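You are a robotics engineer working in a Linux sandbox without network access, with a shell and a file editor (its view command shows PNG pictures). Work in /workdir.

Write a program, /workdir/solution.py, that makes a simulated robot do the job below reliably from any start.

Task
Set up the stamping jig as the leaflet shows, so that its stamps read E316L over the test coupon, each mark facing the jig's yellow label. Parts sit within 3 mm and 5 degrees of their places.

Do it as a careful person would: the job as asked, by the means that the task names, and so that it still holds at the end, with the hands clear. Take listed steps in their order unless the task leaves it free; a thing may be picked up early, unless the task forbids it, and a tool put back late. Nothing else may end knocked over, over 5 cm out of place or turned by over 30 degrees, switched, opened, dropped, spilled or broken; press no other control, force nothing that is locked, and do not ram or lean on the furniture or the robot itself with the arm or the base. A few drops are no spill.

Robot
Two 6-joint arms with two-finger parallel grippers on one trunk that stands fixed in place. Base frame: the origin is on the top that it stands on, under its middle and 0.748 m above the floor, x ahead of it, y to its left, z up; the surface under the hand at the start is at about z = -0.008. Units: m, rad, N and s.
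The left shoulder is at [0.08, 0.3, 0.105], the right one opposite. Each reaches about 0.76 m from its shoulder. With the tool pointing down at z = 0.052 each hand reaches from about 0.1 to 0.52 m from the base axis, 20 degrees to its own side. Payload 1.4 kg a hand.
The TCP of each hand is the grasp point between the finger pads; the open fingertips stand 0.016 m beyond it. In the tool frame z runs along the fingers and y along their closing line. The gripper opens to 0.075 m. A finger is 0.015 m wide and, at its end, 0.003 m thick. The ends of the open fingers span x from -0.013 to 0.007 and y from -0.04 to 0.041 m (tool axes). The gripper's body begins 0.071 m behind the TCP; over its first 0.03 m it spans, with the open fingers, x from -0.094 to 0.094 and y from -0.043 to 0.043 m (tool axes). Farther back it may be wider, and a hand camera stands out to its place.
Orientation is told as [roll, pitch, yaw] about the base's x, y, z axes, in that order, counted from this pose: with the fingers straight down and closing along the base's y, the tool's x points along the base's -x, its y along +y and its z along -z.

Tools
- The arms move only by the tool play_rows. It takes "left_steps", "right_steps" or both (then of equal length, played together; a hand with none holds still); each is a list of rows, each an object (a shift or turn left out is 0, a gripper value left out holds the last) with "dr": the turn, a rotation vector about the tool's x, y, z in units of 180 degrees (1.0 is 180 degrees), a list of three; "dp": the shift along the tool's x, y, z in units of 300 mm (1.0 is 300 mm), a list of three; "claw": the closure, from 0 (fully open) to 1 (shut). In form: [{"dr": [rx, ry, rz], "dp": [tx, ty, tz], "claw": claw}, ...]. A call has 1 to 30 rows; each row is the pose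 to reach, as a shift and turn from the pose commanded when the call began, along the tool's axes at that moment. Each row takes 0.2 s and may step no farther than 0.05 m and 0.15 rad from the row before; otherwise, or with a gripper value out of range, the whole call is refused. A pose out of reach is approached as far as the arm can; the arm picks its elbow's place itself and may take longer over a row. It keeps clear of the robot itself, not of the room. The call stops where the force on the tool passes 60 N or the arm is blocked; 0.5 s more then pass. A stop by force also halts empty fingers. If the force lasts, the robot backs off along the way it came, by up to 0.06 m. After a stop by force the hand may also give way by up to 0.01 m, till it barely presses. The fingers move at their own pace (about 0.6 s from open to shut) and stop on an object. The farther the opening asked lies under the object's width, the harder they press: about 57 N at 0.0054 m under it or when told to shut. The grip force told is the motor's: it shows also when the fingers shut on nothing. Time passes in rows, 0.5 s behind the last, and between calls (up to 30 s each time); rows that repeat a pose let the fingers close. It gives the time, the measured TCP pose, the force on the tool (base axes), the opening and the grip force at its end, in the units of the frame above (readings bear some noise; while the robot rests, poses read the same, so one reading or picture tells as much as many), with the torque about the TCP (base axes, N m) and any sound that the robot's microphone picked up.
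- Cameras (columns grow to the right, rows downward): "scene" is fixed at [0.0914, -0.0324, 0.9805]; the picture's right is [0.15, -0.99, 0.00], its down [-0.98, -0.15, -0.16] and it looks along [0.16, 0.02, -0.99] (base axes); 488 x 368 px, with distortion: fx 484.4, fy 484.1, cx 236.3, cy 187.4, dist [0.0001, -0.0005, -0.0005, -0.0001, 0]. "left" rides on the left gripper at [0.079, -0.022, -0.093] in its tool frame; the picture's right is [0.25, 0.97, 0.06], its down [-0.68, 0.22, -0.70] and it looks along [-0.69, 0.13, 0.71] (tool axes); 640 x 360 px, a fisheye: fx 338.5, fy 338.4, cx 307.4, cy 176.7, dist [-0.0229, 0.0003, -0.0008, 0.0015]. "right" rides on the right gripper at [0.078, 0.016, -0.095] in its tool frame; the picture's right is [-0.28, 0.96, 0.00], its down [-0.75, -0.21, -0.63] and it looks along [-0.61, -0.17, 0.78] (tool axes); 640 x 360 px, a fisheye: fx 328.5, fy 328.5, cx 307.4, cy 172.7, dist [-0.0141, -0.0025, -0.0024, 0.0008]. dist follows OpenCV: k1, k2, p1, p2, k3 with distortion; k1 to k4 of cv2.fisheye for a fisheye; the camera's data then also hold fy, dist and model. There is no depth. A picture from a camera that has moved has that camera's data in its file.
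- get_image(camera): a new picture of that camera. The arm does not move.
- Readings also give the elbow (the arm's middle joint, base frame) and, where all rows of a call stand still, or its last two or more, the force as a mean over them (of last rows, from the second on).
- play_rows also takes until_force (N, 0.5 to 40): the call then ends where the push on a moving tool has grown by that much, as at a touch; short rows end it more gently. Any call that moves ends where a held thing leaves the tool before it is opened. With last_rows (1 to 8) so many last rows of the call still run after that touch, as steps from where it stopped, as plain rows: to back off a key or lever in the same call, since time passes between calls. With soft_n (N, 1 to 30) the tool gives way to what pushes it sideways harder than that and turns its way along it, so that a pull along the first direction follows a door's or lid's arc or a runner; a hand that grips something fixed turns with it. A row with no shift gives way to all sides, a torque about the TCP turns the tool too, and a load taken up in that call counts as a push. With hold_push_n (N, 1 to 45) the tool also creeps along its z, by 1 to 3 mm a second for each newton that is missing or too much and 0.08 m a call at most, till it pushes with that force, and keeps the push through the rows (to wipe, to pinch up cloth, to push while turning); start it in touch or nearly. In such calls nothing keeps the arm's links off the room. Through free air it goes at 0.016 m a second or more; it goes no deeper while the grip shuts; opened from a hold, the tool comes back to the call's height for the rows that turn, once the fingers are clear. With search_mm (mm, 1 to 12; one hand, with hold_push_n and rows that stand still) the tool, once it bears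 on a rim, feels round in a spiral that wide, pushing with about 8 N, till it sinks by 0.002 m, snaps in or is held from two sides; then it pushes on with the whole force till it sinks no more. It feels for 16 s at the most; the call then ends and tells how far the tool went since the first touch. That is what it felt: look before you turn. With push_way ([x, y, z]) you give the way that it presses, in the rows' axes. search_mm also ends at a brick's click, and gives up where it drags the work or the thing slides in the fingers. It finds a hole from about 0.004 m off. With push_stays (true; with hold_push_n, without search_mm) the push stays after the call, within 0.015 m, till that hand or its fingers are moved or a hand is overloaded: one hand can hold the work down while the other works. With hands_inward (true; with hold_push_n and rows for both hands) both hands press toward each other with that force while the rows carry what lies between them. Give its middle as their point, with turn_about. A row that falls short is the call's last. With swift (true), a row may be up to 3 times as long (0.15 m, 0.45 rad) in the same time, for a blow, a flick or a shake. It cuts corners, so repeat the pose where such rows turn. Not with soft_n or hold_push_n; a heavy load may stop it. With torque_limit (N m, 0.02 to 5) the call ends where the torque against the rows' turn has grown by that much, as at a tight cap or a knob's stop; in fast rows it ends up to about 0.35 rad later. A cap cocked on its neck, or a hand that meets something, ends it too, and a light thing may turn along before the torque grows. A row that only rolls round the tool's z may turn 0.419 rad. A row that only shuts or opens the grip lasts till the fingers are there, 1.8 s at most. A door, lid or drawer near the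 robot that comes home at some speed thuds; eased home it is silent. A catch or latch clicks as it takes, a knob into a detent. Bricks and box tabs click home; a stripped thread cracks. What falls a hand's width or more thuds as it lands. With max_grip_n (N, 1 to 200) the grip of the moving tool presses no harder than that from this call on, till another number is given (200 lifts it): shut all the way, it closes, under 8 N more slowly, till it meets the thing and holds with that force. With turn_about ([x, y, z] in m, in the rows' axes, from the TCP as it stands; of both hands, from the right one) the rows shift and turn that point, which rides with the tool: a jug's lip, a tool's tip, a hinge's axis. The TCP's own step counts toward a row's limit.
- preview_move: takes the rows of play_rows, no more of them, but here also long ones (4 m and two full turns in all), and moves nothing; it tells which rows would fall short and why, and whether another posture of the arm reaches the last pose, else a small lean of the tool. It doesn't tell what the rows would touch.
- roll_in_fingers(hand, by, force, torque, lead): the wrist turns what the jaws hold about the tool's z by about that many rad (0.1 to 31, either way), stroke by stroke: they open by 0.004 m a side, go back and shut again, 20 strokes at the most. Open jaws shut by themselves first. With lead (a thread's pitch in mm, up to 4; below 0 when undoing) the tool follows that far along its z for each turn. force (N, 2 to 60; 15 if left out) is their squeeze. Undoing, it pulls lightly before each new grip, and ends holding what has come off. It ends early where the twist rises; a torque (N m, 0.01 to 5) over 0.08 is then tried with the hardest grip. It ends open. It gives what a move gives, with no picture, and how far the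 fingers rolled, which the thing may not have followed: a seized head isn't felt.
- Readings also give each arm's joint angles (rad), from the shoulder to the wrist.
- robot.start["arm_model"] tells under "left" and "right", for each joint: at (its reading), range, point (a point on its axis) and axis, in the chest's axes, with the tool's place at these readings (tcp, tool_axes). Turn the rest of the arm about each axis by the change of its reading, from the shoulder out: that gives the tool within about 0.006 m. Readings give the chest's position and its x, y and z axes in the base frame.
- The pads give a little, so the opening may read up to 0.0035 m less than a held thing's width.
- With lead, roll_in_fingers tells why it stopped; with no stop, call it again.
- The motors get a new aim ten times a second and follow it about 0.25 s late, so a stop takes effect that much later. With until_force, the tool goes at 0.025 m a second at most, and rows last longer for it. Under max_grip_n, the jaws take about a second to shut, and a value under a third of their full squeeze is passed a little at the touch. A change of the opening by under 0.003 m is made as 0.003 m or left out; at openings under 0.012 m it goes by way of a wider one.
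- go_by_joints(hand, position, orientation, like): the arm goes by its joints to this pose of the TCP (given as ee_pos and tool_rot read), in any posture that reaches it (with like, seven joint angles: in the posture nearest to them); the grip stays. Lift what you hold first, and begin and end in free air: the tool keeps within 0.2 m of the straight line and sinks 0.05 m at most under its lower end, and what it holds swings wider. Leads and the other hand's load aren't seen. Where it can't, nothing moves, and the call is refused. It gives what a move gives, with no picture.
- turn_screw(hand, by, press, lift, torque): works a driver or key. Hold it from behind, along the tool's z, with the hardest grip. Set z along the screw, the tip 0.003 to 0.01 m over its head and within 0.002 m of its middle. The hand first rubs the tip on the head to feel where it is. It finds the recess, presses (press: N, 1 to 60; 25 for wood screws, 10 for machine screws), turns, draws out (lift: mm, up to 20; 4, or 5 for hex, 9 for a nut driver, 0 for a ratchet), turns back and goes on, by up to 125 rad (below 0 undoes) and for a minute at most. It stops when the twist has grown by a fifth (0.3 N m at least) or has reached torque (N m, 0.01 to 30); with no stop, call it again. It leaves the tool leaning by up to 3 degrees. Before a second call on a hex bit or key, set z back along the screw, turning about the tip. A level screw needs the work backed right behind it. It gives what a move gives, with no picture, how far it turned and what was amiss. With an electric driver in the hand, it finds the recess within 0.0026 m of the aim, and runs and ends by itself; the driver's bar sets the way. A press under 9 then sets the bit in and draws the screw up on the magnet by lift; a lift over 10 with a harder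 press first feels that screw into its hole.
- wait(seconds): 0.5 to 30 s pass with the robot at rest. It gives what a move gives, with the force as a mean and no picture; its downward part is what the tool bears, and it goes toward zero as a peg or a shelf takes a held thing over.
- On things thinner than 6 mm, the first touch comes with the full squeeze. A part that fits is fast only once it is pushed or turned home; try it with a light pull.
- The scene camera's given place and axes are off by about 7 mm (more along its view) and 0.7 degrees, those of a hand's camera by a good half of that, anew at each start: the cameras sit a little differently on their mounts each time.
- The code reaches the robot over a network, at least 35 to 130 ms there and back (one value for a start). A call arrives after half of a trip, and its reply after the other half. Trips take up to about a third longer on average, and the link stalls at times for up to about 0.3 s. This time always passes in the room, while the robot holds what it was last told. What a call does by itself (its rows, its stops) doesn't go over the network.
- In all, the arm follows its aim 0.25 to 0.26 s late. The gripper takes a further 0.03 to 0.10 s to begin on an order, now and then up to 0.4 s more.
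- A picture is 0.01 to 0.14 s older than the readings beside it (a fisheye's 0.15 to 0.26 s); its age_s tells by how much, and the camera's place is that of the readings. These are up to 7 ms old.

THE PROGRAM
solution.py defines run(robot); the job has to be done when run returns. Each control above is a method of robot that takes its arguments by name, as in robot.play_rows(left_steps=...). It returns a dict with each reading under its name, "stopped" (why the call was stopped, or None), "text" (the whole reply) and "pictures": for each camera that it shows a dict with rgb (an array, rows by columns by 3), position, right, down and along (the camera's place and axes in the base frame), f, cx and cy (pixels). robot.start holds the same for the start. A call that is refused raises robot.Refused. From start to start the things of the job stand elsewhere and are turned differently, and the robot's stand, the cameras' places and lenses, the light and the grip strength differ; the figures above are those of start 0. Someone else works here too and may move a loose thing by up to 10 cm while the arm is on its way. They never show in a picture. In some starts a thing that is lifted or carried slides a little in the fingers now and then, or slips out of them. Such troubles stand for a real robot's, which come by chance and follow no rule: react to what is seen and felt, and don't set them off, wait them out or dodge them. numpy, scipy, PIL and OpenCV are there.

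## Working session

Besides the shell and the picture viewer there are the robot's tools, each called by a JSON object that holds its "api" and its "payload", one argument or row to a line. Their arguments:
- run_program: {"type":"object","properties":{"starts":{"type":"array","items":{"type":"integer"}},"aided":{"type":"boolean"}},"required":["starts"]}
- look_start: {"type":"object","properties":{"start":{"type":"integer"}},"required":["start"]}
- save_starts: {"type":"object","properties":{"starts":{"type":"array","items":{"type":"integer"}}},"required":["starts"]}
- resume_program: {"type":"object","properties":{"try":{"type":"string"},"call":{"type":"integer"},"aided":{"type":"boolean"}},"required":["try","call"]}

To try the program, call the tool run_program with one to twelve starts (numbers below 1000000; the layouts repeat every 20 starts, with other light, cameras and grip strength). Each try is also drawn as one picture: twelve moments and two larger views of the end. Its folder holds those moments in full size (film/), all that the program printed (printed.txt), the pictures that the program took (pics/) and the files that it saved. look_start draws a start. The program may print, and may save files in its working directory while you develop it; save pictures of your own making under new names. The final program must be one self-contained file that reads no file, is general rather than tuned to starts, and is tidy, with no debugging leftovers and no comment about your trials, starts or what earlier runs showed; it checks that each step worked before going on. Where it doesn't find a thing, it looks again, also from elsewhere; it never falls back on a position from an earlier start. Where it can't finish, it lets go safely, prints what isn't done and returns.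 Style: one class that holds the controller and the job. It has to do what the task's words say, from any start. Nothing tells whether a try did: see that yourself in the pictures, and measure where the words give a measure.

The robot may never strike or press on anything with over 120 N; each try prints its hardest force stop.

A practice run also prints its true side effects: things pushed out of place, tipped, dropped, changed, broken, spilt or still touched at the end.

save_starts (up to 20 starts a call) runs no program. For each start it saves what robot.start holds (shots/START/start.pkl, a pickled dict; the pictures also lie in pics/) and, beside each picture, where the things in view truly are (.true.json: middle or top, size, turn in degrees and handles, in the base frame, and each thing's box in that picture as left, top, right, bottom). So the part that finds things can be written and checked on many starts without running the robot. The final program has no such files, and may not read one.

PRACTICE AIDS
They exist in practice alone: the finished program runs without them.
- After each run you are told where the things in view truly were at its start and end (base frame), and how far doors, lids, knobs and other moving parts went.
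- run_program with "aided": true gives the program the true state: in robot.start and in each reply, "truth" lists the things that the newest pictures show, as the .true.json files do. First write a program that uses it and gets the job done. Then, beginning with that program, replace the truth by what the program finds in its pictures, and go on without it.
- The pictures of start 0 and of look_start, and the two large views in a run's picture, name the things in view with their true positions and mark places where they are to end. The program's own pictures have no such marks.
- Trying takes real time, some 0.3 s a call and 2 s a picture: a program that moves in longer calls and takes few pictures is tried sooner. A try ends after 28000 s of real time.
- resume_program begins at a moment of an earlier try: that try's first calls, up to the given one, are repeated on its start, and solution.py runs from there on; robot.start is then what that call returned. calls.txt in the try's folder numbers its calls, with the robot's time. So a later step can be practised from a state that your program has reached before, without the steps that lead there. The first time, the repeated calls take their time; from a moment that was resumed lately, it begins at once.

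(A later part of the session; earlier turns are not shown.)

```bash
cd /workdir && cat src/a_geom.py src/b_shapes.py src/c_fit.py
```

```text
"""Sets up the stamping jig: coupon into the pocket, guide bar onto the pins, stamps E316L.

The parts are found by colour, then measured by fitting their edges in the hand cameras'
pictures. The same fits calibrate the arms, whose readings are off by some degrees.
Lengths are in millimetres, angles in radians, poses are 4 x 4 matrices.
"""
import contextlib
import functools
import itertools
import math
from types import SimpleNamespace as Record

import cv2
import numpy as np
from scipy import ndimage
from scipy.optimize import least_squares, linear_sum_assignment
from scipy.spatial import ConvexHull
from scipy.spatial.transform import Rotation

DEG = math.pi / 180
QUARTER = math.pi / 2
HANDS = ("left", "right")
UP = np.array([0.0, 0.0, 1.0])


# ---------------------------------------------------------------- geometry

def frame(place=(0, 0, 0), axes=None):
    pose = np.eye(4)
    pose[:3, 3] = place
    if axes is not None:
        pose[:3, :3] = axes
    return pose


def turn(vector):
    return cv2.Rodrigues(np.asarray(vector, float))[0]


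def level(place, yaw=0.0):
    return frame(place, turn([0, 0, yaw]))


def yaw_of(pose):
    return math.atan2(pose[1, 0], pose[0, 0])


def twist(step):
    """The pose for a shift and a rotation vector, given as six numbers."""
    return frame(step[:3], turn(step[3:]))


def untwist(pose):
    vector = Rotation.from_matrix(pose[..., :3, :3]).as_rotvec()
    return np.concatenate([pose[..., :3, 3], vector], -1)


def inv(pose):
    return np.linalg.inv(pose)


def apply(pose, points):
    return np.asarray(points, float) @ pose[:3, :3].T + pose[:3, 3]


def about(point, vector):
    """A turn about an axis through the point."""
    return frame(point, turn(vector)) @ frame(-np.asarray(point, float))


def lifted(pose, height):
    return frame(UP * height) @ pose


def sized(pose, scale):
    """The pose with its shift scaled."""
    return pose * frame([scale] * 3, np.ones((3, 3)))


def norm(vectors):
    return np.linalg.norm(vectors, axis=-1)


def grid(*values):
    return list(itertools.product(*values))


def is_near(pose, other, distance, degrees):
    step = untwist(inv(pose) @ other)
    return norm(step[:3]) < distance and norm(step[3:]) < degrees * DEG


def project(picture, points):
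    """Pixels of points that are given in the camera's frame."""
    x, y, z = points[..., 0], points[..., 1], points[..., 2]
    k = picture.get("dist", np.zeros(5))
    if picture.get("model") == "fisheye":
        radius = np.hypot(x, y) + 1e-9
        angle = np.arctan2(radius, z)
        gain = angle * np.polyval([k[3], k[2], k[1], k[0], 1], angle ** 2) / radius
        u, v = x * gain, y * gain
    else:
        x, y = x / np.maximum(z, 1), y / np.maximum(z, 1)
        square = x * x + y * y
        gain = np.polyval([k[4], k[1], k[0], 1], square)
        u = x * gain + 2 * k[2] * x * y + k[3] * (square + 2 * x * x)
        v = y * gain + 2 * k[3] * x * y + k[2] * (square + 2 * y * y)
    return np.stack([picture["f"] * u + picture["cx"],
                     picture.get("fy", picture["f"]) * v + picture["cy"]], -1)


def told_pose(metres, axes):
    return frame(np.array(metres) * 1000, Rotation.from_matrix(np.array(axes).T).as_matrix())


def told_camera(picture):
    return told_pose(picture["position"], [picture[key] for key in ("right", "down", "along")])


# ---------------------------------------------------------------- shapes
# A shape has edges, upright round pins and rims (the outline of a plain face), all cut into short
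# pieces, and convex solids that hide what is behind them. Its twins are poses that look alike.
# Its greys are points of bare steel, its warms are points on the label or the wood around.
# The parts are given at nominal size; their common scale is measured.

JIG_TOP, PAD_TOP, PIN_TOP, PIN_X = 28.0, 38.0, 65.0, 67.0
COUPON_SIZE = (110.0, 30.0, 10.0)
BAR_SIZE = (158.0, 30.0, 20.0)
STAMP_SIZE = (12.0, 12.0, 80.0)
SHANK = 36.2
BLOCK_TOP, SLOT_FLOOR = 30.0, 4.0
SLOTS = [(45.0 * (i - 1.5), y) for y in (-35.0, 35.0) for i in range(4)]
HOLES = [(20.0 * (i - 2), 0.0) for i in range(5)]
HALF_TURN = level((0, 0, 0), math.pi)
END_OVER_END = about(UP * STAMP_SIZE / 2, (math.pi, 0, 0))


def loop(points):
    return [(points[i - 1], points[i]) for i in range(len(points))]


def rectangle(x0, x1, y0, y1, z):
    return loop([(x0, y0, z), (x1, y0, z), (x1, y1, z), (x0, y1, z)])


def square(x, y, z, half):
    return rectangle(x - half, x + half, y - half, y + half, z)


def circle(x, y, z, radius, sides=8):
    radius /= math.cos(math.pi / sides)
    angles = (np.arange(sides) + 0.5) * 2 * math.pi / sides
    return loop([(x + radius * math.cos(a), y + radius * math.sin(a), z) for a in angles])


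def box_edges(low, high):
    (x0, y0, z0), (x1, y1, z1) = low, high
    posts = [((x, y, z0), (x, y, z1)) for x in (x0, x1) for y in (y0, y1)]
    return rectangle(x0, x1, y0, y1, z0) + rectangle(x0, x1, y0, y1, z1) + posts


def corners(low, high):
    return np.array(list(itertools.product(*zip(low, high))), float)


def solid(points):
    """The six faces of a convex solid, each as outward normal and offset."""
    faces = ConvexHull(points).equations
    return faces[np.unique(faces.round(4), axis=0, return_index=True)[1]]


def pieces(edges, length=7.0):
    cut = [np.zeros((0, 2, 3))]
    for a, b in np.array(edges, float).reshape(-1, 2, 3):
        points = np.linspace(a, b, max(1, round(norm(b - a) / length)) + 1)
        cut.append(np.stack([points[:-1], points[1:]], 1))
    return np.concatenate(cut)


def shape(edges, boxes, pins=(), rims=(), twins=(), greys=(), warms=(), length=7.0):
    return Record(edges=pieces(edges, length), pins=pieces(pins), rims=pieces(rims, length),
                  solids=np.array([solid(corners(*box)) for box in boxes]).reshape(-1, 6, 4),
                  twins=twins, greys=np.reshape(greys, (-1, 3)), warms=np.reshape(warms, (-1, 3)))


def outline(form):
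    return np.concatenate([form.edges, form.pins, form.rims])[:, 0]


def placed(form, pose=np.eye(4), scale=1.0):
    return Record(edges=apply(pose, form.edges * scale), pins=apply(pose, form.pins * scale),
                  rims=apply(pose, form.rims * scale),
                  solids=form.solids * [1, 1, 1, scale] @ inv(pose))


def joined(forms):
    return Record(**{key: np.concatenate([getattr(form, key) for form in forms])
                     for key in ("edges", "pins", "rims", "solids")})


def jig_shape():
    """Origin under the middle, x along the pins, the yellow label toward -y."""
    boxes = [((-79.0, -39.7, 4.0), (79.0, 39.7, JIG_TOP))]
    for end in (-1, 1):
        boxes.append(((end * 56.0, -23.7, JIG_TOP), (end * 80.1, 23.7, 37.8)))
        boxes += [((end * 43.9, side * 16.1, JIG_TOP), (end * 56.0, side * 23.7, 37.6))
                  for side in (-1, 1)]
    edges = [edge for box in boxes for edge in box_edges(*box)]
    edges += rectangle(-35.3, 35.3, -37.8, -24.2, JIG_TOP)
    edges += loop([(x, -39.7, z) for x, z in ((-60.5, 4.4), (60.5, 4.4), (60.5, 23), (-60.5, 23))])
    for x in (-PIN_X, PIN_X):
        edges += circle(x, 0, 64.8, 2.6, 6)
        boxes.append(((x - 2.6, -2.6, PAD_TOP), (x + 2.6, 2.6, 64.0)))
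    return shape(edges, boxes, [((x, 0, 39), (x, 0, 62)) for x in (-PIN_X, PIN_X)],
                 twins=[HALF_TURN], greys=[(x, 31, JIG_TOP) for x in range(-32, 33, 4)],
                 warms=[(x, -31, JIG_TOP) for x in range(-32, 33, 4)])


def bar_shape():
    low, high = (-78.7, -14.85, 0.3), (78.7, 14.85, 20.0)
    edges = box_edges(low, high)
    for z in (0.2, 19.45):
        edges += circle(-PIN_X, 0, z, 3.7) + circle(PIN_X, 0, z, 3.7)
        edges += [edge for x, y in HOLES for edge in square(x, y, z, 6.2)]
    return shape(edges, [(low, (*high[:2], 19.3))], twins=[frame((x, 0, 0)) for x in (-20, 20)])


def block_shape():
    box = (-95.0, -65.0, 1.3), (95.0, 65.0, BLOCK_TOP)
    slots = [edge for x, y in SLOTS for edge in square(x, y, BLOCK_TOP, 7.5)]
    return shape(box_edges(*box) + slots, [box],
                 twins=[frame((side * x, side * y, 0))
                        for x, y in ((45, 0), (90, 0), (0, 70)) for side in (-1, 1)])


def coupon_shape():
    box = (-54.9, -14.9, 0.2), (54.9, 14.9, 9.9)
    return shape([], [box], rims=rectangle(-54.9, 54.9, -14.9, 14.9, 9.9), length=4.0,
                 greys=[(x, 0, 10) for x in range(-48, 49, 8)],
                 warms=[(x, y, -3) for x in range(-48, 49, 8) for y in (-25, 25)])


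def stamp_shape():
    """Origin under the foot; the side with the mark faces -y. Its few cross edges count twice."""
    box = (-5.87, -5.87, 0.0), (5.87, 5.87, 79.7)
    foot, neck, top = (square(0, 0, z, 5.87) * 2 for z in (0.0, SHANK, 79.7))
    return shape(box_edges(*box)[-4:] + neck + top, [box], rims=foot, length=4.0)


JIG, BAR, BLOCK = jig_shape(), bar_shape(), block_shape()
COUPON, STAMP = coupon_shape(), stamp_shape()


def finger_outline(opening, eye):
    """The fingers' edges that stand out against the background, in the tool's frame."""
    points = np.array([(6.53, -0.06, 13.78), (6.53, 2.7, 13.78), (6.62, 7.45, -13.15),
                       (6.61, 19.52, -42), (7.21, 2.56, -42), (-6.89, -0.06, 12.53),
                       (-53.04, 2.56, -40)]) + [0, opening / 2, 0]
    edges = []
    for side in (-1, 1):
        tip, outer, knee, shoulder, root, back, heel = points * [1, side, 1]
        edges += [(tip, outer), (outer, knee), (knee, shoulder)]
        sees_pad = side * eye[1] < opening / 2 + 3.5
        edges += [(tip, back), (back, heel)] if sees_pad else [(tip, root)]
    return shape(edges, [], length=2.5)


def hand_corners(opening):
    """The corners of the wrist with its camera, the gripper's body and the fingers."""
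    def section(z, outer, side):
        inner = 0.047 * (13.8 - z)
        return [(x, side * (opening / 2 + y), z)
                for x in (6.6, -6.0 - 0.875 * (13.8 - z)) for y in (inner, outer)]

    parts = [corners((-94, -45, -130), (105, 45, -68)), corners((-94, -66, -80), (9, 66, -58))]
    for side in (-1, 1):
        parts.append(section(13.8, 2.7, side) + section(-13.2, 7.5, side))
        parts.append(section(-13.2, 7.5, side) + section(-62.0, 28.0, side))
    return np.array(parts)


@functools.lru_cache
def hand_solids(opening, margin):
    """The same as solids in the tool's frame, grown by the margin."""
    return np.array([solid(part) for part in hand_corners(opening)]) - [0, 0, 0, margin]


def hidden(points, eye, solids):
    """For each point, whether a solid lies between it and the eye."""
    outside = np.einsum("pk,sfk->psf", points, solids[..., :3]) + solids[..., 3] + 0.15
    rate = solids[..., :3] @ eye + solids[..., 3] + 0.15 - outside
    crossing = -outside / np.where(abs(rate) < 1e-9, 1e-9, rate)
    enter = np.where(rate < 0, crossing, 0).max(2, initial=0)
    leave = np.where(rate >= 0, crossing, 1).min(2, initial=1)
    return (enter < leave).any(1)


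# ---------------------------------------------------------------- fitting shapes to pictures

CHANCE = 0.22       # the score that a shape gets from clutter alone
WIDEST_REACH = 36   # pixels


def make_view(picture, camera):
    """A picture with its camera's pose, its brightness and two colour differences."""
    rgb = cv2.GaussianBlur(picture["rgb"].astype(np.float32), (0, 0), 0.7)
    mix = np.array([[1 / 3, 1 / 3, 1 / 3], [1, -1, 0], [0.5, 0.5, -1]], np.float32)
    return Record(picture=picture, camera=camera, rgb=rgb, tones=rgb @ mix.T, slopes=None,
                  hand=None, screens=np.zeros((0, 6, 4)))


def sample(image, pixels, how=cv2.INTER_LINEAR):
    rows = pixels.reshape(-1, pixels.shape[-2], 2).astype(np.float32)
    values = cv2.remap(image, rows, None, how, borderMode=cv2.BORDER_REPLICATE)
    return values.reshape(pixels.shape[:-1] + image.shape[2:])


def in_picture(picture, pixels, margin=3):
    height, width = picture["rgb"].shape[:2]
    return ((pixels > margin) & (pixels < [width - 1 - margin, height - 1 - margin])).all(-1)


def colours_at(view, points, screens):
    """The colours at those of the points, given in the camera's frame, that can be seen."""
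    pixels = project(view.picture, points)
    keep = in_picture(view.picture, pixels) & ~hidden(points, np.zeros(3), screens)
    columns, rows = pixels[keep].round().astype(int).T
    return view.rgb[rows, columns]


def visible_edges(view, form, seen, screens):
    """The pieces that the camera can see: middles, pixels, pixel spans and which are rims.

    seen is the shape's pose in the camera's frame, screens are other solids in that frame.
    """
    eye = inv(seen)[:3, 3]
    across = np.cross(UP, eye - form.pins)
    across *= 3.75 / norm(across)[..., None]
    edges = np.concatenate([form.rims, form.edges, form.pins + across, form.pins - across])
    middles = edges.mean(1)
    ends = project(view.picture, apply(seen, edges))
    pixels, spans = project(view.picture, apply(seen, middles)), ends[:, 1] - ends[:, 0]
    keep = in_picture(view.picture, pixels) & (norm(spans) > 1.5)
    keep[keep] = ~hidden(middles[keep], eye, np.concatenate([form.solids, screens @ seen]))
    return middles[keep], pixels[keep], spans[keep], np.flatnonzero(keep) < len(form.rims)


def edges_nearby(view, pixels, spans, rims, reach):
    """Across each piece: the normal, and offsets and strengths of the four clearest edges."""
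    normals = spans[:, ::-1] * [-1, 1] / norm(spans)[:, None]
    steps = np.arange(-reach - 1 - 24 * rims.any(), reach + 1.01, 0.5)
    grid = (pixels[:, None, None] + normals[:, None, None] * steps[:, None]
            + spans[:, None, None] * np.linspace(-0.3, 0.3, 5)[:, None, None])
    tones = sample(view.tones, grid, cv2.INTER_CUBIC).mean(1)
    slope = norm(tones[:, 2:] - tones[:, :-2]) * 140 / (tones[:, 1:-1, 0] + 40)
    before, here, after, steps = slope[:, :-2], slope[:, 1:-1], slope[:, 2:], steps[2:-2]
    peaks = np.where((here > before) & (here >= after) & (here > 2), here, 0)
    on_face = rims[:, None] & (steps > -reach - 2 * norm(spans)[:, None])
    farther_in = np.pad(np.maximum.accumulate(peaks * on_face, 1), ((0, 0), (5, 0)))[:, :-5]
    strengths = (steps > -reach - 0.1) * peaks / (peaks + 6) / (1 + (farther_in / 10) ** 4)
    offsets = steps + 0.25 * (before - after) / np.minimum(before - 2 * here + after, -1e-6)
    best = np.argsort(-strengths, 1)[:, :4]
    return normals, np.take_along_axis(offsets, best, 1), np.take_along_axis(strengths, best, 1)


def spread(place, angle, pivot=(0, 0, 0), axes=None):
    """How firmly a pose is known: the information matrix for these deviations (mm, degrees)."""
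    axes = np.eye(3) if axes is None else axes
    change = np.zeros((6, 6))
    change[:3, :3] = change[3:, 3:] = axes.T
    change[:3, 3:] = axes.T @ np.cross(np.eye(3), np.asarray(pivot, float)).T
    change /= np.r_[np.ones(3) * place, np.ones(3) * angle * DEG][:, None]
    return change.T @ change


def fit_edges(view, form, seen, expected, prior, screens, reaches=(10, 6, 4, 3)):
    """Refines a pose in the camera's frame so that the shape's edges lie on the picture's."""
    nudges = np.array([0.01] * 3 + [1e-4] * 3)
    for reach in reaches:
        middles, start, spans, rims = visible_edges(view, form, seen, screens)
        if len(middles) < 10:
            return None
        normals, offsets, strengths = edges_nearby(view, start, spans, rims, reach)
        moved = np.stack([middles] + [apply(twist(step), middles) for step in np.diag(nudges)])
        for width in np.geomspace(0.6 * reach, max(0.7, reach / 6), 4):
            across = ((project(view.picture, apply(seen, moved)) - start) * normals).sum(-1)
            slopes = (across[1:] - across[0]).T / nudges
            misses = offsets - across[0][:, None]
            weights = strengths / (1 + (misses / width) ** 2) ** 2
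            chosen = np.arange(len(middles)), weights.argmax(1)
            weights, misses = weights[chosen], misses[chosen]
            firmness = slopes.T @ (slopes * weights[:, None]) / width ** 2
            pull = slopes.T @ (weights * misses) / width ** 2
            pull -= prior @ untwist(inv(expected) @ seen)
            seen = seen @ twist(np.linalg.solve(firmness + prior, pull))
    away = untwist(inv(expected) @ seen)
    support = weights.sum() - 0.25 * away @ prior @ away
    return Record(seen=seen, pose=view.camera @ seen, firmness=firmness,
                  score=support / (len(weights) + 8), merit=support - CHANCE * len(weights))


def best_of(fits):
    return max(filter(None, fits), key=lambda fit: fit.merit, default=None)


def slope_maps(view):
    """For eight directions, how clearly an edge of that direction passes near each pixel."""
    if view.slopes is None:
        right, down = cv2.Sobel(view.tones, -1, 1, 0) / 8, cv2.Sobel(view.tones, -1, 0, 1) / 8
        gain = 140 / (view.tones[..., 0] + 40)
        sizes = [norm(down * math.cos(a) - right * math.sin(a)) * gain
                 for a in np.arange(8) * math.pi / 8]
        view.slopes = []
        for i in range(8):
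            power = np.maximum(0, sizes[i] - 1.5 * sizes[i - 4]) ** 2
            clear = cv2.dilate(power / (power + 36), np.ones((3, 3)))
            clear = cv2.GaussianBlur(clear, (0, 0), 1.5)
            view.slopes.append(np.pad(clear, WIDEST_REACH, constant_values=0.2))
    return view.slopes


def likely_shifts(view, form, seen, screens, reach):
    """Scored poses that shift the shape's picture, by up to reach pixels, onto edges."""
    middles, pixels, spans, _ = visible_edges(view, form, seen, screens)
    if len(middles) == 0:
        return []
    ways = np.round(np.arctan2(spans[:, 1], spans[:, 0]) / math.pi * 8).astype(int) % 8
    votes = np.zeros((2 * reach + 1, 2 * reach + 1), np.float32)
    for way, clear in enumerate(slope_maps(view)):
        for x, y in pixels[ways == way].round().astype(int) + WIDEST_REACH - reach:
            votes += clear[y:y + 2 * reach + 1, x:x + 2 * reach + 1]
    rows, columns = np.nonzero(votes == cv2.dilate(votes, np.ones((7, 7))))
    middle = apply(seen, middles.mean(0))
    turned = project(view.picture, middle + 1e-4 * np.cross(np.eye(3), middle))
    to_turn = np.linalg.pinv((turned - project(view.picture, middle)).T / 1e-4)
    return [(votes[rows[i], columns[i]] / (len(pixels) + 8),
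             frame(axes=turn(to_turn @ [columns[i] - reach, rows[i] - reach])) @ seen)
            for i in np.argsort(-votes[rows, columns])[:3]]


def match(view, form, pose, prior, screens, reach=12, variants=(np.zeros(6),), tries=3):
    """The best fit of a shape near a pose in the room, or None if too little is in view."""
    expected = inv(view.camera) @ pose
    starts = [start for step in variants
              for start in likely_shifts(view, form, expected @ twist(step), screens, reach)]
    starts = [expected] + [seen for _, seen in sorted(starts, key=lambda s: -s[0])[:tries]]
    return best_of(fit_edges(view, form, seen, expected, prior, screens) for seen in starts)


def fit_mount(picture, opening, mount):
    """Fits the fingers' outline to find the camera's pose in the tool's frame."""
    dark = np.minimum(picture["rgb"].max(2), 130)
    view = make_view({**picture, "rgb": np.dstack([dark] * 3)}, mount)
    fingers = finger_outline(opening, mount[:3, 3])
    variants = [np.r_[mount[:3, :3] @ step, 0, 0, 0]
                for step in itertools.product((-5, 0, 5), (-5, 0, 5), (-10, -5, 0, 5, 10))]
    prior = spread((3.5, 3.5, 6), 0.3, mount[:3, 3], mount[:3, :3])
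    rough = match(view, fingers, np.eye(4), prior, view.screens, 10, variants, tries=8)
    if rough is None:
        return None
    fingers = finger_outline(opening, inv(rough.seen)[:3, 3])
    return fit_edges(make_view(picture, mount), fingers, rough.seen, inv(mount), prior,
                     view.screens, reaches=(4, 3, 2))
```

```bash
cd /workdir && cat src/d_find.py src/e_marks.py src/f_arm.py
```

```text
# ---------------------------------------------------------------- finding things by colour

CELL = 2.5
BENCH = np.stack(np.meshgrid(np.arange(20, 620, CELL), np.arange(-540, 560, CELL),
                             indexing="ij"), -1)


def from_above(view, height):
    """The picture laid on a level plane: logarithms of its colours, and where it is known."""
    points = apply(inv(view.camera), np.dstack([BENCH, np.full(BENCH.shape[:2], height)]))
    pixels = project(view.picture, points)
    known = in_picture(view.picture, pixels)
    if view.hand:
        known &= norm(points) < 3.3 * (view.camera[2, 3] - height)
        known[known] = ~hidden(points[known], np.zeros(3), view.screens)
    rgb = cv2.GaussianBlur(view.rgb, (0, 0), 1.0) if view.hand else view.rgb
    return np.log(sample(rgb, pixels) + 10), known.astype(np.float32)


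def best_places(known, score, symmetry, height, count=4):
    """The level poses at which score(probe) peaks, best first.

    probe(map, points) gives the map's mean and deviation at these points of the thing,
    for every place of the thing at once, and NaN where too few of them are in view.
    """
    rows, columns = np.nonzero(known)
    if len(rows) == 0:
        return []
    window = np.s_[rows.min():rows.max() + 1, columns.min():columns.max() + 1]
    (height_n, width_n), rim = known[window].shape, 48
    best, yaws = np.zeros((2, height_n, width_n), np.float32)
    padded = {}

    def probe(values, points):
        if id(values) not in padded:
            powers = np.stack([known[window] * values[window] ** n for n in range(3)])
            padded[id(values)] = np.pad(powers, ((0, 0), (rim, rim), (rim, rim)))
        cells = (np.array(points) @ turn([0, 0, yaw])[:2, :2].T / CELL).round().astype(int) + rim
        n, total, squares = sum(padded[id(values)][:, i:i + height_n, j:j + width_n]
                                for i, j in cells)
        n = np.where(n >= 0.5 * len(points), n, np.nan)
        return total / n, np.sqrt(np.maximum(squares / n - (total / n) ** 2, 0))

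    for yaw in np.arange(0, 360 / symmetry, 6) * DEG:
        scores = np.nan_to_num(score(probe))
        yaws[scores > best] = yaw
        best = np.maximum(best, scores)
    rows, columns = np.nonzero((best == cv2.dilate(best, np.ones((15, 15)))) & (best > 0))
    order = np.argsort(-best[rows, columns])[:count]
    return [level([*BENCH[window][i, j], height], yaws[i, j])
            for i, j in zip(rows[order], columns[order])]


def spot_jig(view, foot, scale):
    """A grey slab on the wooden top, with a yellow label along one side."""
    logs, known = from_above(view, foot + JIG_TOP * scale)
    warm = np.clip(logs[..., 0] - logs[..., 2], -0.3, 0.7)
    yellow = np.clip(logs[..., :2].min(-1) - logs[..., 2], -0.3, 0.6)
    label = np.array(grid((-26, -13, 0, 13, 26), (-31,))) * scale
    slab = np.array(grid((-64, -48, 48, 64), (-29,)) + grid((-30, -10, 10, 30), (-18,))
                    + grid((-64, -32, 0, 32, 64), (29,))) * scale
    around = np.array(grid((-60, -20, 20, 60), (-62, 62)) + grid((-102, 102), (-20, 20))) * scale

    def score(probe):
        on_label, on_slab = probe(yellow, label), probe(yellow, slab)
        inside, outside = probe(warm, slab), probe(warm, around)
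        marked = on_label[0] - on_slab[0] - on_label[1] - 2 * on_slab[1]
        apart = outside[0] - inside[0] - 2 * inside[1]
        return np.maximum(marked, 0) * np.sqrt(np.maximum(apart, 0))

    return best_places(known, score, 1, foot)


def spot_coupon(view, foot, scale):
    """A plain grey strip with warmer colours all round."""
    logs, known = from_above(view, foot + COUPON_SIZE[2] * scale)
    warm = np.clip(logs[..., 0] - logs[..., 2], -0.2, 0.7)
    strip = np.array(grid((-40, -20, 0, 20, 40), (-6, 6))) * scale
    sides = [np.array(grid((-44, -22, 0, 22, 44), (y,))) * scale for y in (-27, 27)]
    ends = np.array(grid((-70, 70), (-8, 0, 8))) * scale

    def score(probe):
        inside = probe(warm, strip)
        around = [probe(warm, points) for points in sides + [ends]]
        lowest = np.min([mean - 0.5 * deviation for mean, deviation in around], 0)
        return lowest - inside[0] - 2 * inside[1]

    return best_places(known, score, 2, foot)


def spot_bar(view, foot, scale):
    """A row of five dark holes in an orange strip."""
    logs, known = from_above(view, foot + BAR_SIZE[2] * scale)
    bright, warm = logs[..., 0], np.clip(logs[..., 0] - logs[..., 2], 0, 0.8)
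    holes = np.array(HOLES) * scale
    webs = np.array(grid((-53, -30, -10, 10, 30, 53), (0,))) * scale
    rims = np.array(grid((-40, -20, 0, 20, 40), (-10.5, 10.5))) * scale

    def score(probe):
        dark, web, rim = (probe(bright, points) for points in (holes, webs, rims))
        deep = np.minimum(web[0] - 0.4 * web[1], rim[0] - 0.4 * rim[1]) - dark[0] - 0.6 * dark[1]
        return np.maximum(deep, 0) * probe(warm, rims)[0] ** 2

    return best_places(known, score, 2, foot)


def spot_block(view, foot, scale):
    """Two rows of four posts whose colours differ from the wood around them."""
    logs, known = from_above(view, foot + 66 * scale)
    hues = logs[..., :2] - logs[..., 1:]
    hues[known == 0] = np.median(hues[known > 0], 0) if known.any() else 0
    coded = np.clip(hues * 80 + 128, 0, 255).astype(np.uint8)
    wood = (np.dstack([cv2.medianBlur(coded[..., i].copy(), 25) for i in range(2)]) - 128.0) / 80
    odd = (np.tanh(norm(hues - wood) / 0.4) ** 2).astype(np.float32)
    posts = cv2.dilate(odd * (wood.sum(-1) > 0.12), np.ones((4, 4)))
    posts = cv2.blur(posts, (4, 4), anchor=(1, 1))
    slots = np.array(SLOTS) * scale
    between = np.array(grid((-45, 0, 45), (-35, 0, 35)) + grid((-67, -22, 22, 67), (0,))) * scale

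    def score(probe):
        on_posts = probe(posts, slots)
        return on_posts[0] - 0.5 * on_posts[1] - 0.8 * probe(odd, between)[0]

    return best_places(known, score, 2, foot)


# ---------------------------------------------------------------- reading the stamps

TEXT = "E316L"
STEEL = (205, 208, 215)
# For each mark: the stamp's paint, light (1) or dark (-1) ink, and the pen's way on the top face.
MARKS = {
    "E": ((175, 70, 65), 1, [(3, 4), (-2.7, 4), (-2.7, 0), (2.5, 0), (-2.7, 0), (-2.7, -4),
                             (3.2, -4)]),
    "3": ((70, 110, 175), 1, [(-2.4, 2.7), (-1.2, 4), (1.2, 4), (2.3, 2.3), (1.5, 0.7), (-0.3, 0.1),
                              (1.7, -0.5), (2.5, -2.2), (1.4, -4), (-1.3, -4), (-2.5, -2.6)]),
    "1": ((185, 165, 50), -1, [(-2.3, 2.5), (0.4, 4.1), (0.4, -4.1), (-2.4, -4.1), (2.7, -4.1)]),
    "6": ((75, 135, 80), 1, [(2.2, 3), (1.1, 4.1), (-1.1, 3.8), (-2.4, 1.3), (-2.4, -2), (-1.1, -4),
                             (1.3, -4), (2.5, -1.8), (1.6, 0.4), (-0.4, 0.6), (-2.3, -0.8)]),
    "L": ((215, 215, 210), -1, [(-2.4, 4), (-2.4, -4), (2.9, -4)]),
    "7": ((220, 130, 65), -1, [(-2.6, 4.1), (2.6, 4.1), (0.4, 0.4), (-0.5, -2), (-0.7, -4)]),
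    "8": ((190, 125, 145), -1, [(0, 0.1), (-2.2, 1.5), (-1.8, 3.6), (0, 4.2), (1.8, 3.6),
                                (2.2, 1.5), (0, 0.1), (-2.4, -1.2), (-2, -3.5), (0, -4.2),
                                (2, -3.5), (2.4, -1.2), (0, 0.1)]),
    "0": ((105, 70, 135), 1, [(0, 4.2), (1.7, 3.3), (2.4, 0), (1.7, -3.3), (0, -4.2), (-1.7, -3.3),
                              (-2.4, 0), (-1.7, 3.3), (0, 4.2)]),
}


def draw_mark(ink, stroke):
    """A mark as seen from above, three pixels to the millimetre."""
    canvas = np.zeros((124, 124), np.float32)
    cv2.polylines(canvas, [np.int32(np.array(stroke) * [12, -12] + 62)], False, ink, 19)
    return cv2.resize(cv2.GaussianBlur(canvas, (0, 0), 5), (31, 31), interpolation=cv2.INTER_AREA)


def tint(rgb):
    logs = np.log(np.asarray(rgb, float) + 10)
    return logs - logs.mean(-1, keepdims=True)


def top_face(view, seen, scale):
    """A stamp's top as seen from above, three pixels to the millimetre."""
    x, y = np.meshgrid(np.arange(-19, 20) / 3, np.arange(19, -20, -1) / 3)
    top = np.dstack([x, y, np.full(x.shape, STAMP_SIZE[2] - 0.3)]) * scale
    return sample(view.picture["rgb"], project(view.picture, apply(seen, top)), cv2.INTER_CUBIC)


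def is_blank(view, seen, scale):
    """True if what was taken for a stamp's top bears no ink, so that it is its foot."""
    dark, light = np.percentile(top_face(view, seen, scale)[7:-7, 7:-7].mean(2), (5, 90))
    return dark > 0.75 * light


def read_mark(view, seen, scale):
    """How well a stamp's top matches each mark (rows) in each quarter turn (columns)."""
    face = top_face(view, seen, scale)
    grey, inner = face.mean(2, dtype=np.float32), face[5:-5, 5:-5].reshape(-1, 3)
    scores = []
    for paint, ink, stroke in MARKS.values():
        painted = inner[np.argsort(ink * inner.mean(1))[:len(inner) // 3]]
        off_colour = norm(tint(np.median(painted, 0)) - tint(paint))
        mark = draw_mark(ink, stroke)
        scores.append([cv2.matchTemplate(grey, np.rot90(mark, quarter).copy(),
                                         cv2.TM_CCOEFF_NORMED).max() - 0.3 * off_colour
                       for quarter in range(4)])
    return np.array(scores)


def likeness(view, paint):
    """How clearly each pixel belongs to a narrow streak of this paint, which shade deepens."""
    bright = view.rgb.max(2) / np.median(view.rgb.max(2)) * 200 / max(paint)
    tints, hue = tint(view.rgb), tint(paint)
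    off = norm(tints - np.clip(tints @ hue / (hue @ hue), 1, 2.2)[..., None] * hue)
    alike = np.minimum(bright / 0.9, 1) / (1 + (off / 0.3) ** 3)
    around = cv2.medianBlur((alike * 255).astype(np.uint8), 71) / 255
    return np.clip((alike - around) / (1.1 - around), 0.01, 1).astype(np.float32)


def colour_votes(views, screens, paint, points):
    """For rows of points in the room, how clearly all views show steel there, and this paint."""
    votes, unseen = np.ones(points.shape[:-1] + (2,)), np.ones(points.shape[:-1], bool)
    for view, solids in zip(views, screens):
        alike = np.dstack([likeness(view, STEEL), likeness(view, paint)])
        for row, seen in enumerate(apply(inv(view.camera), points)):
            pixels = project(view.picture, seen)
            known = in_picture(view.picture, pixels)
            known[known] = ~hidden(seen[known], np.zeros(3), solids)
            votes[row] *= np.where(known[..., None], sample(alike, pixels), 0.2) ** (1 / len(views))
            unseen[row] &= ~known
    votes[unseen] = 0.08
    return votes[..., 0], votes[..., 1]


def two_tone(head, shank, poses):
    """One score for the votes on a stamp's head and shank; an upright shank mirrors the wood."""
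    shank = shank + 0.2 * abs(poses[:, 2, 2])
    return 0.7 * np.minimum(head, shank) + 0.15 * (head + shank)


def spot_stamp(views, screens, paint, place, scale):
    """Poses of a fallen stamp near a place on the table: a painted head on a steel shank."""
    points = np.moveaxis(np.mgrid[-140:141:4, -140:141:4, 2:130:4], 0, -1) + place
    steel, painted = colour_votes(views, screens, paint, points)
    thick = ndimage.gaussian_filter(painted, 1)
    cells = np.column_stack(np.unravel_index(np.argsort(-thick, None)[:1000], thick.shape))
    poses = np.array([level((0, 0, 0), yaw) @ frame(axes=turn([0, lean, 0]))
                      for lean in np.arange(0, 181, 10) * DEG
                      for yaw in np.linspace(0, 2 * math.pi, 2 + int(48 * math.sin(lean)))[1:]])

    def along(values, heights):
        offsets = poses[:, :3, 2] * np.reshape(heights, (-1, 1, 1, 1)) * scale / 4
        return ndimage.map_coordinates(values, (cells[:, None] + offsets).T, order=1).T.mean(0)

    heads, shanks = along(painted, (-18, -9, 0, 9, 18)), along(steel, (-54, -45, -35, -26))
    scores, found = two_tone(heads, shanks, poses), []
    for _ in range(6):
        i, j = np.unravel_index(scores.argmax(), scores.shape)
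        found.append(frame(points[tuple(cells[i])]) @ poses[j] @ frame(UP * -58 * scale))
        scores[norm(cells - cells[i]) < 6] = 0
    return found


# ---------------------------------------------------------------- the arms
# Six joints move: base, shoulder, elbow, wrist pitch, wrist yaw and roll.

JOINTS = [0, 1, 3, 4, 5, 6]
WIDE_OPEN = 75.0
SQUARE_POSTURE = np.array([0, 0, QUARTER, QUARTER, QUARTER, 0])
FRICTION = np.array([4.5, 8.0, 7.0, 5.0, 7.0, 6.0]) / 1000   # how far a joint trails its aim
SCATTER = np.array([2.0, 2.5, 2.0, 1.5, 1.5, 2.0]) / 1000    # by how much it misses a small step
BACKLASH = np.array([0.2, 0.05, 0.03, 0.02, 0.04, 0.1]) * DEG
USUAL_OFFSETS = np.array([1.5, 1.5, 2, 2, 2, 4.5]) * DEG     # by how much a reading may be off
LINK_LOADS = np.array([30.6, 18.5, 13.7]) / 1000             # N m for each mm that a link leans
GIVE = np.array([0.07, 0.22, 0.4]) * DEG                     # unmeasured bend for each N m


def link_moves(screws, turns):
    """How each link moves when the joints turn by so much; the turns may be stacked."""
    moves = [np.eye(4)]
    for screw, angle in zip(screws, np.moveaxis(turns, -1, 0)[..., None, None]):
        moves.append(moves[-1] @ (np.eye(4) + np.sin(angle) * screw
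                                  + (1 - np.cos(angle)) * screw @ screw))
    return np.array(moves[1:])


def make_arm(start, hand):
    """An arm's model, restated for the posture in which its links are square to each other.

    Its mishaps are tool poses at which a step failed; barred ones are not to be tried again.
    """
    model = start["arm_model"][hand]
    at, limits, points, axes = (np.array(model[key])[JOINTS]
                                for key in ("at", "range", "point", "axis"))
    points, axes = points * 1000, axes / norm(axes)[:, None]
    screws = np.zeros((6, 4, 4))
    screws[:, :3, :3] = np.cross(np.eye(3), axes[:, None])
    screws[:, :3, 3] = np.cross(points, axes)
    moves = told_pose(start["chest position"], start["chest axes"]) @ link_moves(
        screws, SQUARE_POSTURE - at)
    limits[2, 0] = max(limits[2, 0], 0.6)   # never stretch the elbow right out
    return Record(hand=hand, limits=limits, screws=moves @ screws @ inv(moves),
                  points=np.array([apply(*pair) for pair in zip(moves, points)]),
                  signs=np.sign(np.einsum("jab,jb->j", moves[:, :3, :3], axes)),
                  home=moves[-1] @ told_pose(model["tcp"], model["tool_axes"]),
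                  angles=at, aim=at, aim_known=False, offsets=np.zeros(6), slack=np.zeros(6),
                  friction=FRICTION, lead=np.zeros(6), droop=np.zeros(6), parked=False,
                  lens=start["pictures"][hand], mount=None, opening=WIDE_OPEN, load=None,
                  mishaps=[], barred=[])


def read_tool(arm, angles):
    """The tool's pose as the robot reckons it from these angles."""
    return link_moves(arm.screws, np.asarray(angles) - SQUARE_POSTURE)[-1] @ arm.home


def rows_to(arm, aims, claw=None):
    """The rows that take the arm from its last command through these joint aims."""
    steps = untwist(inv(read_tool(arm, arm.aim)) @ read_tool(arm, aims))
    return [{"dp": (step[:3] / 300).tolist(), "dr": (step[3:] / math.pi).tolist(),
             **({} if claw is None else {"claw": claw})} for step in steps]


def sag(arm, angles):
    pitches = np.cumsum((angles - SQUARE_POSTURE)[..., 1:4], -1)
    spans = np.diff(arm.points[[1, 2, 3, 5]], axis=0)
    leans = spans[:, 0] * np.cos(pitches) + spans[:, 2] * np.sin(pitches)
    return (leans * LINK_LOADS) @ np.tril(np.ones((3, 3))) * GIVE @ np.eye(6)[1:4]


def true_tool(arm, angles):
    return read_tool(arm, angles + arm.offsets + sag(arm, angles))


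def angles_for(arm, tool):
    """The readings at which the tool truly has this pose; past the limits if out of reach."""
    base, shoulder, elbow, wrist, yaw_point, roll_point = arm.points
    crossing = np.r_[roll_point[:2], yaw_point[2]]
    move = tool @ inv(arm.home)
    target = apply(move, crossing) - base
    bearing = math.atan2(target[1], target[0])
    rest = turn([0, 0, -bearing]) @ move[:3, :3]
    pitch, yaw = math.atan2(rest[0, 2], rest[2, 2]), -math.asin(np.clip(rest[1, 2], -1, 1))
    reach = (turn([0, 0, -bearing]) @ target + base - shoulder
             + turn([0, pitch, 0]) @ (wrist - crossing))[::2]
    upper, fore = norm((elbow - shoulder)[::2]), norm((wrist - elbow)[::2])
    bend = math.acos(np.clip((reach @ reach - upper ** 2 - fore ** 2) / (2 * upper * fore), -1, 1))
    lift = math.atan2(*reach) - math.atan2(fore * math.sin(bend), upper + fore * math.cos(bend))
    bend -= math.atan2(*(wrist - elbow)[::2])
    turns = [bearing, lift, bend, pitch - lift - bend, yaw, math.atan2(rest[1, 0], rest[1, 1])]
    angles = SQUARE_POSTURE + arm.signs * turns - arm.offsets
    return angles - sag(arm, angles - sag(arm, angles))


def leeway(arm, angles):
    """How far the nearest joint is from its limit."""
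    return np.minimum(angles - arm.limits[:, 0], arm.limits[:, 1] - angles).min()


def calibrate(arms, sightings, table, scale):
    """Sets the arms' joint offsets from sightings of level things; gives table height and scale.

    Sightings with the same key show one thing at one place.
    """
    keys = list(dict.fromkeys(s.key for s in sightings))
    latest = {s.key: [*s.pose[:2, 3], yaw_of(s.pose)] for s in sightings}
    arm_noise = inv(spread(0.6, 0.2))
    groups = []
    for number, arm in enumerate(arms):
        rows = [(s.angles + sag(arm, s.angles), keys.index(s.key), s.seen,
                 np.linalg.cholesky(inv(inv(s.firmness) + arm_noise)))
                for s in sightings if s.arm is arm]
        if rows:
            groups.append((number, arm, *map(np.array, zip(*rows))))

    def misfits(values):
        offsets, (height, size), places = values[:12].reshape(2, 6), values[12:14], values[14:]
        poses = np.array([level((x, y, height), yaw) for x, y, yaw in places.reshape(-1, 3)])
        parts = [offsets / USUAL_OFFSETS, height / 8, (size - 1) / 0.05]
        for number, arm, angles, which, seen, weights in groups:
            cameras = read_tool(arm, angles + offsets[number]) @ arm.mount
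            errors = untwist(inv(cameras @ sized(seen, size)) @ poses[which])
            errors = np.einsum("na,nab->nb", errors, weights)
            parts.append(errors / (1 + norm(errors)[:, None] ** 2 / 16) ** 0.25)
        return np.concatenate([np.ravel(part) for part in parts])

    start = np.concatenate([arm.offsets for arm in arms] + [[table, scale]] + list(latest.values()))
    values = least_squares(misfits, start, x_scale="jac", ftol=1e-4, max_nfev=25).x
    for arm, offsets in zip(arms, values[:12].reshape(2, 6)):
        arm.offsets = offsets
    return values[12], values[13]
```

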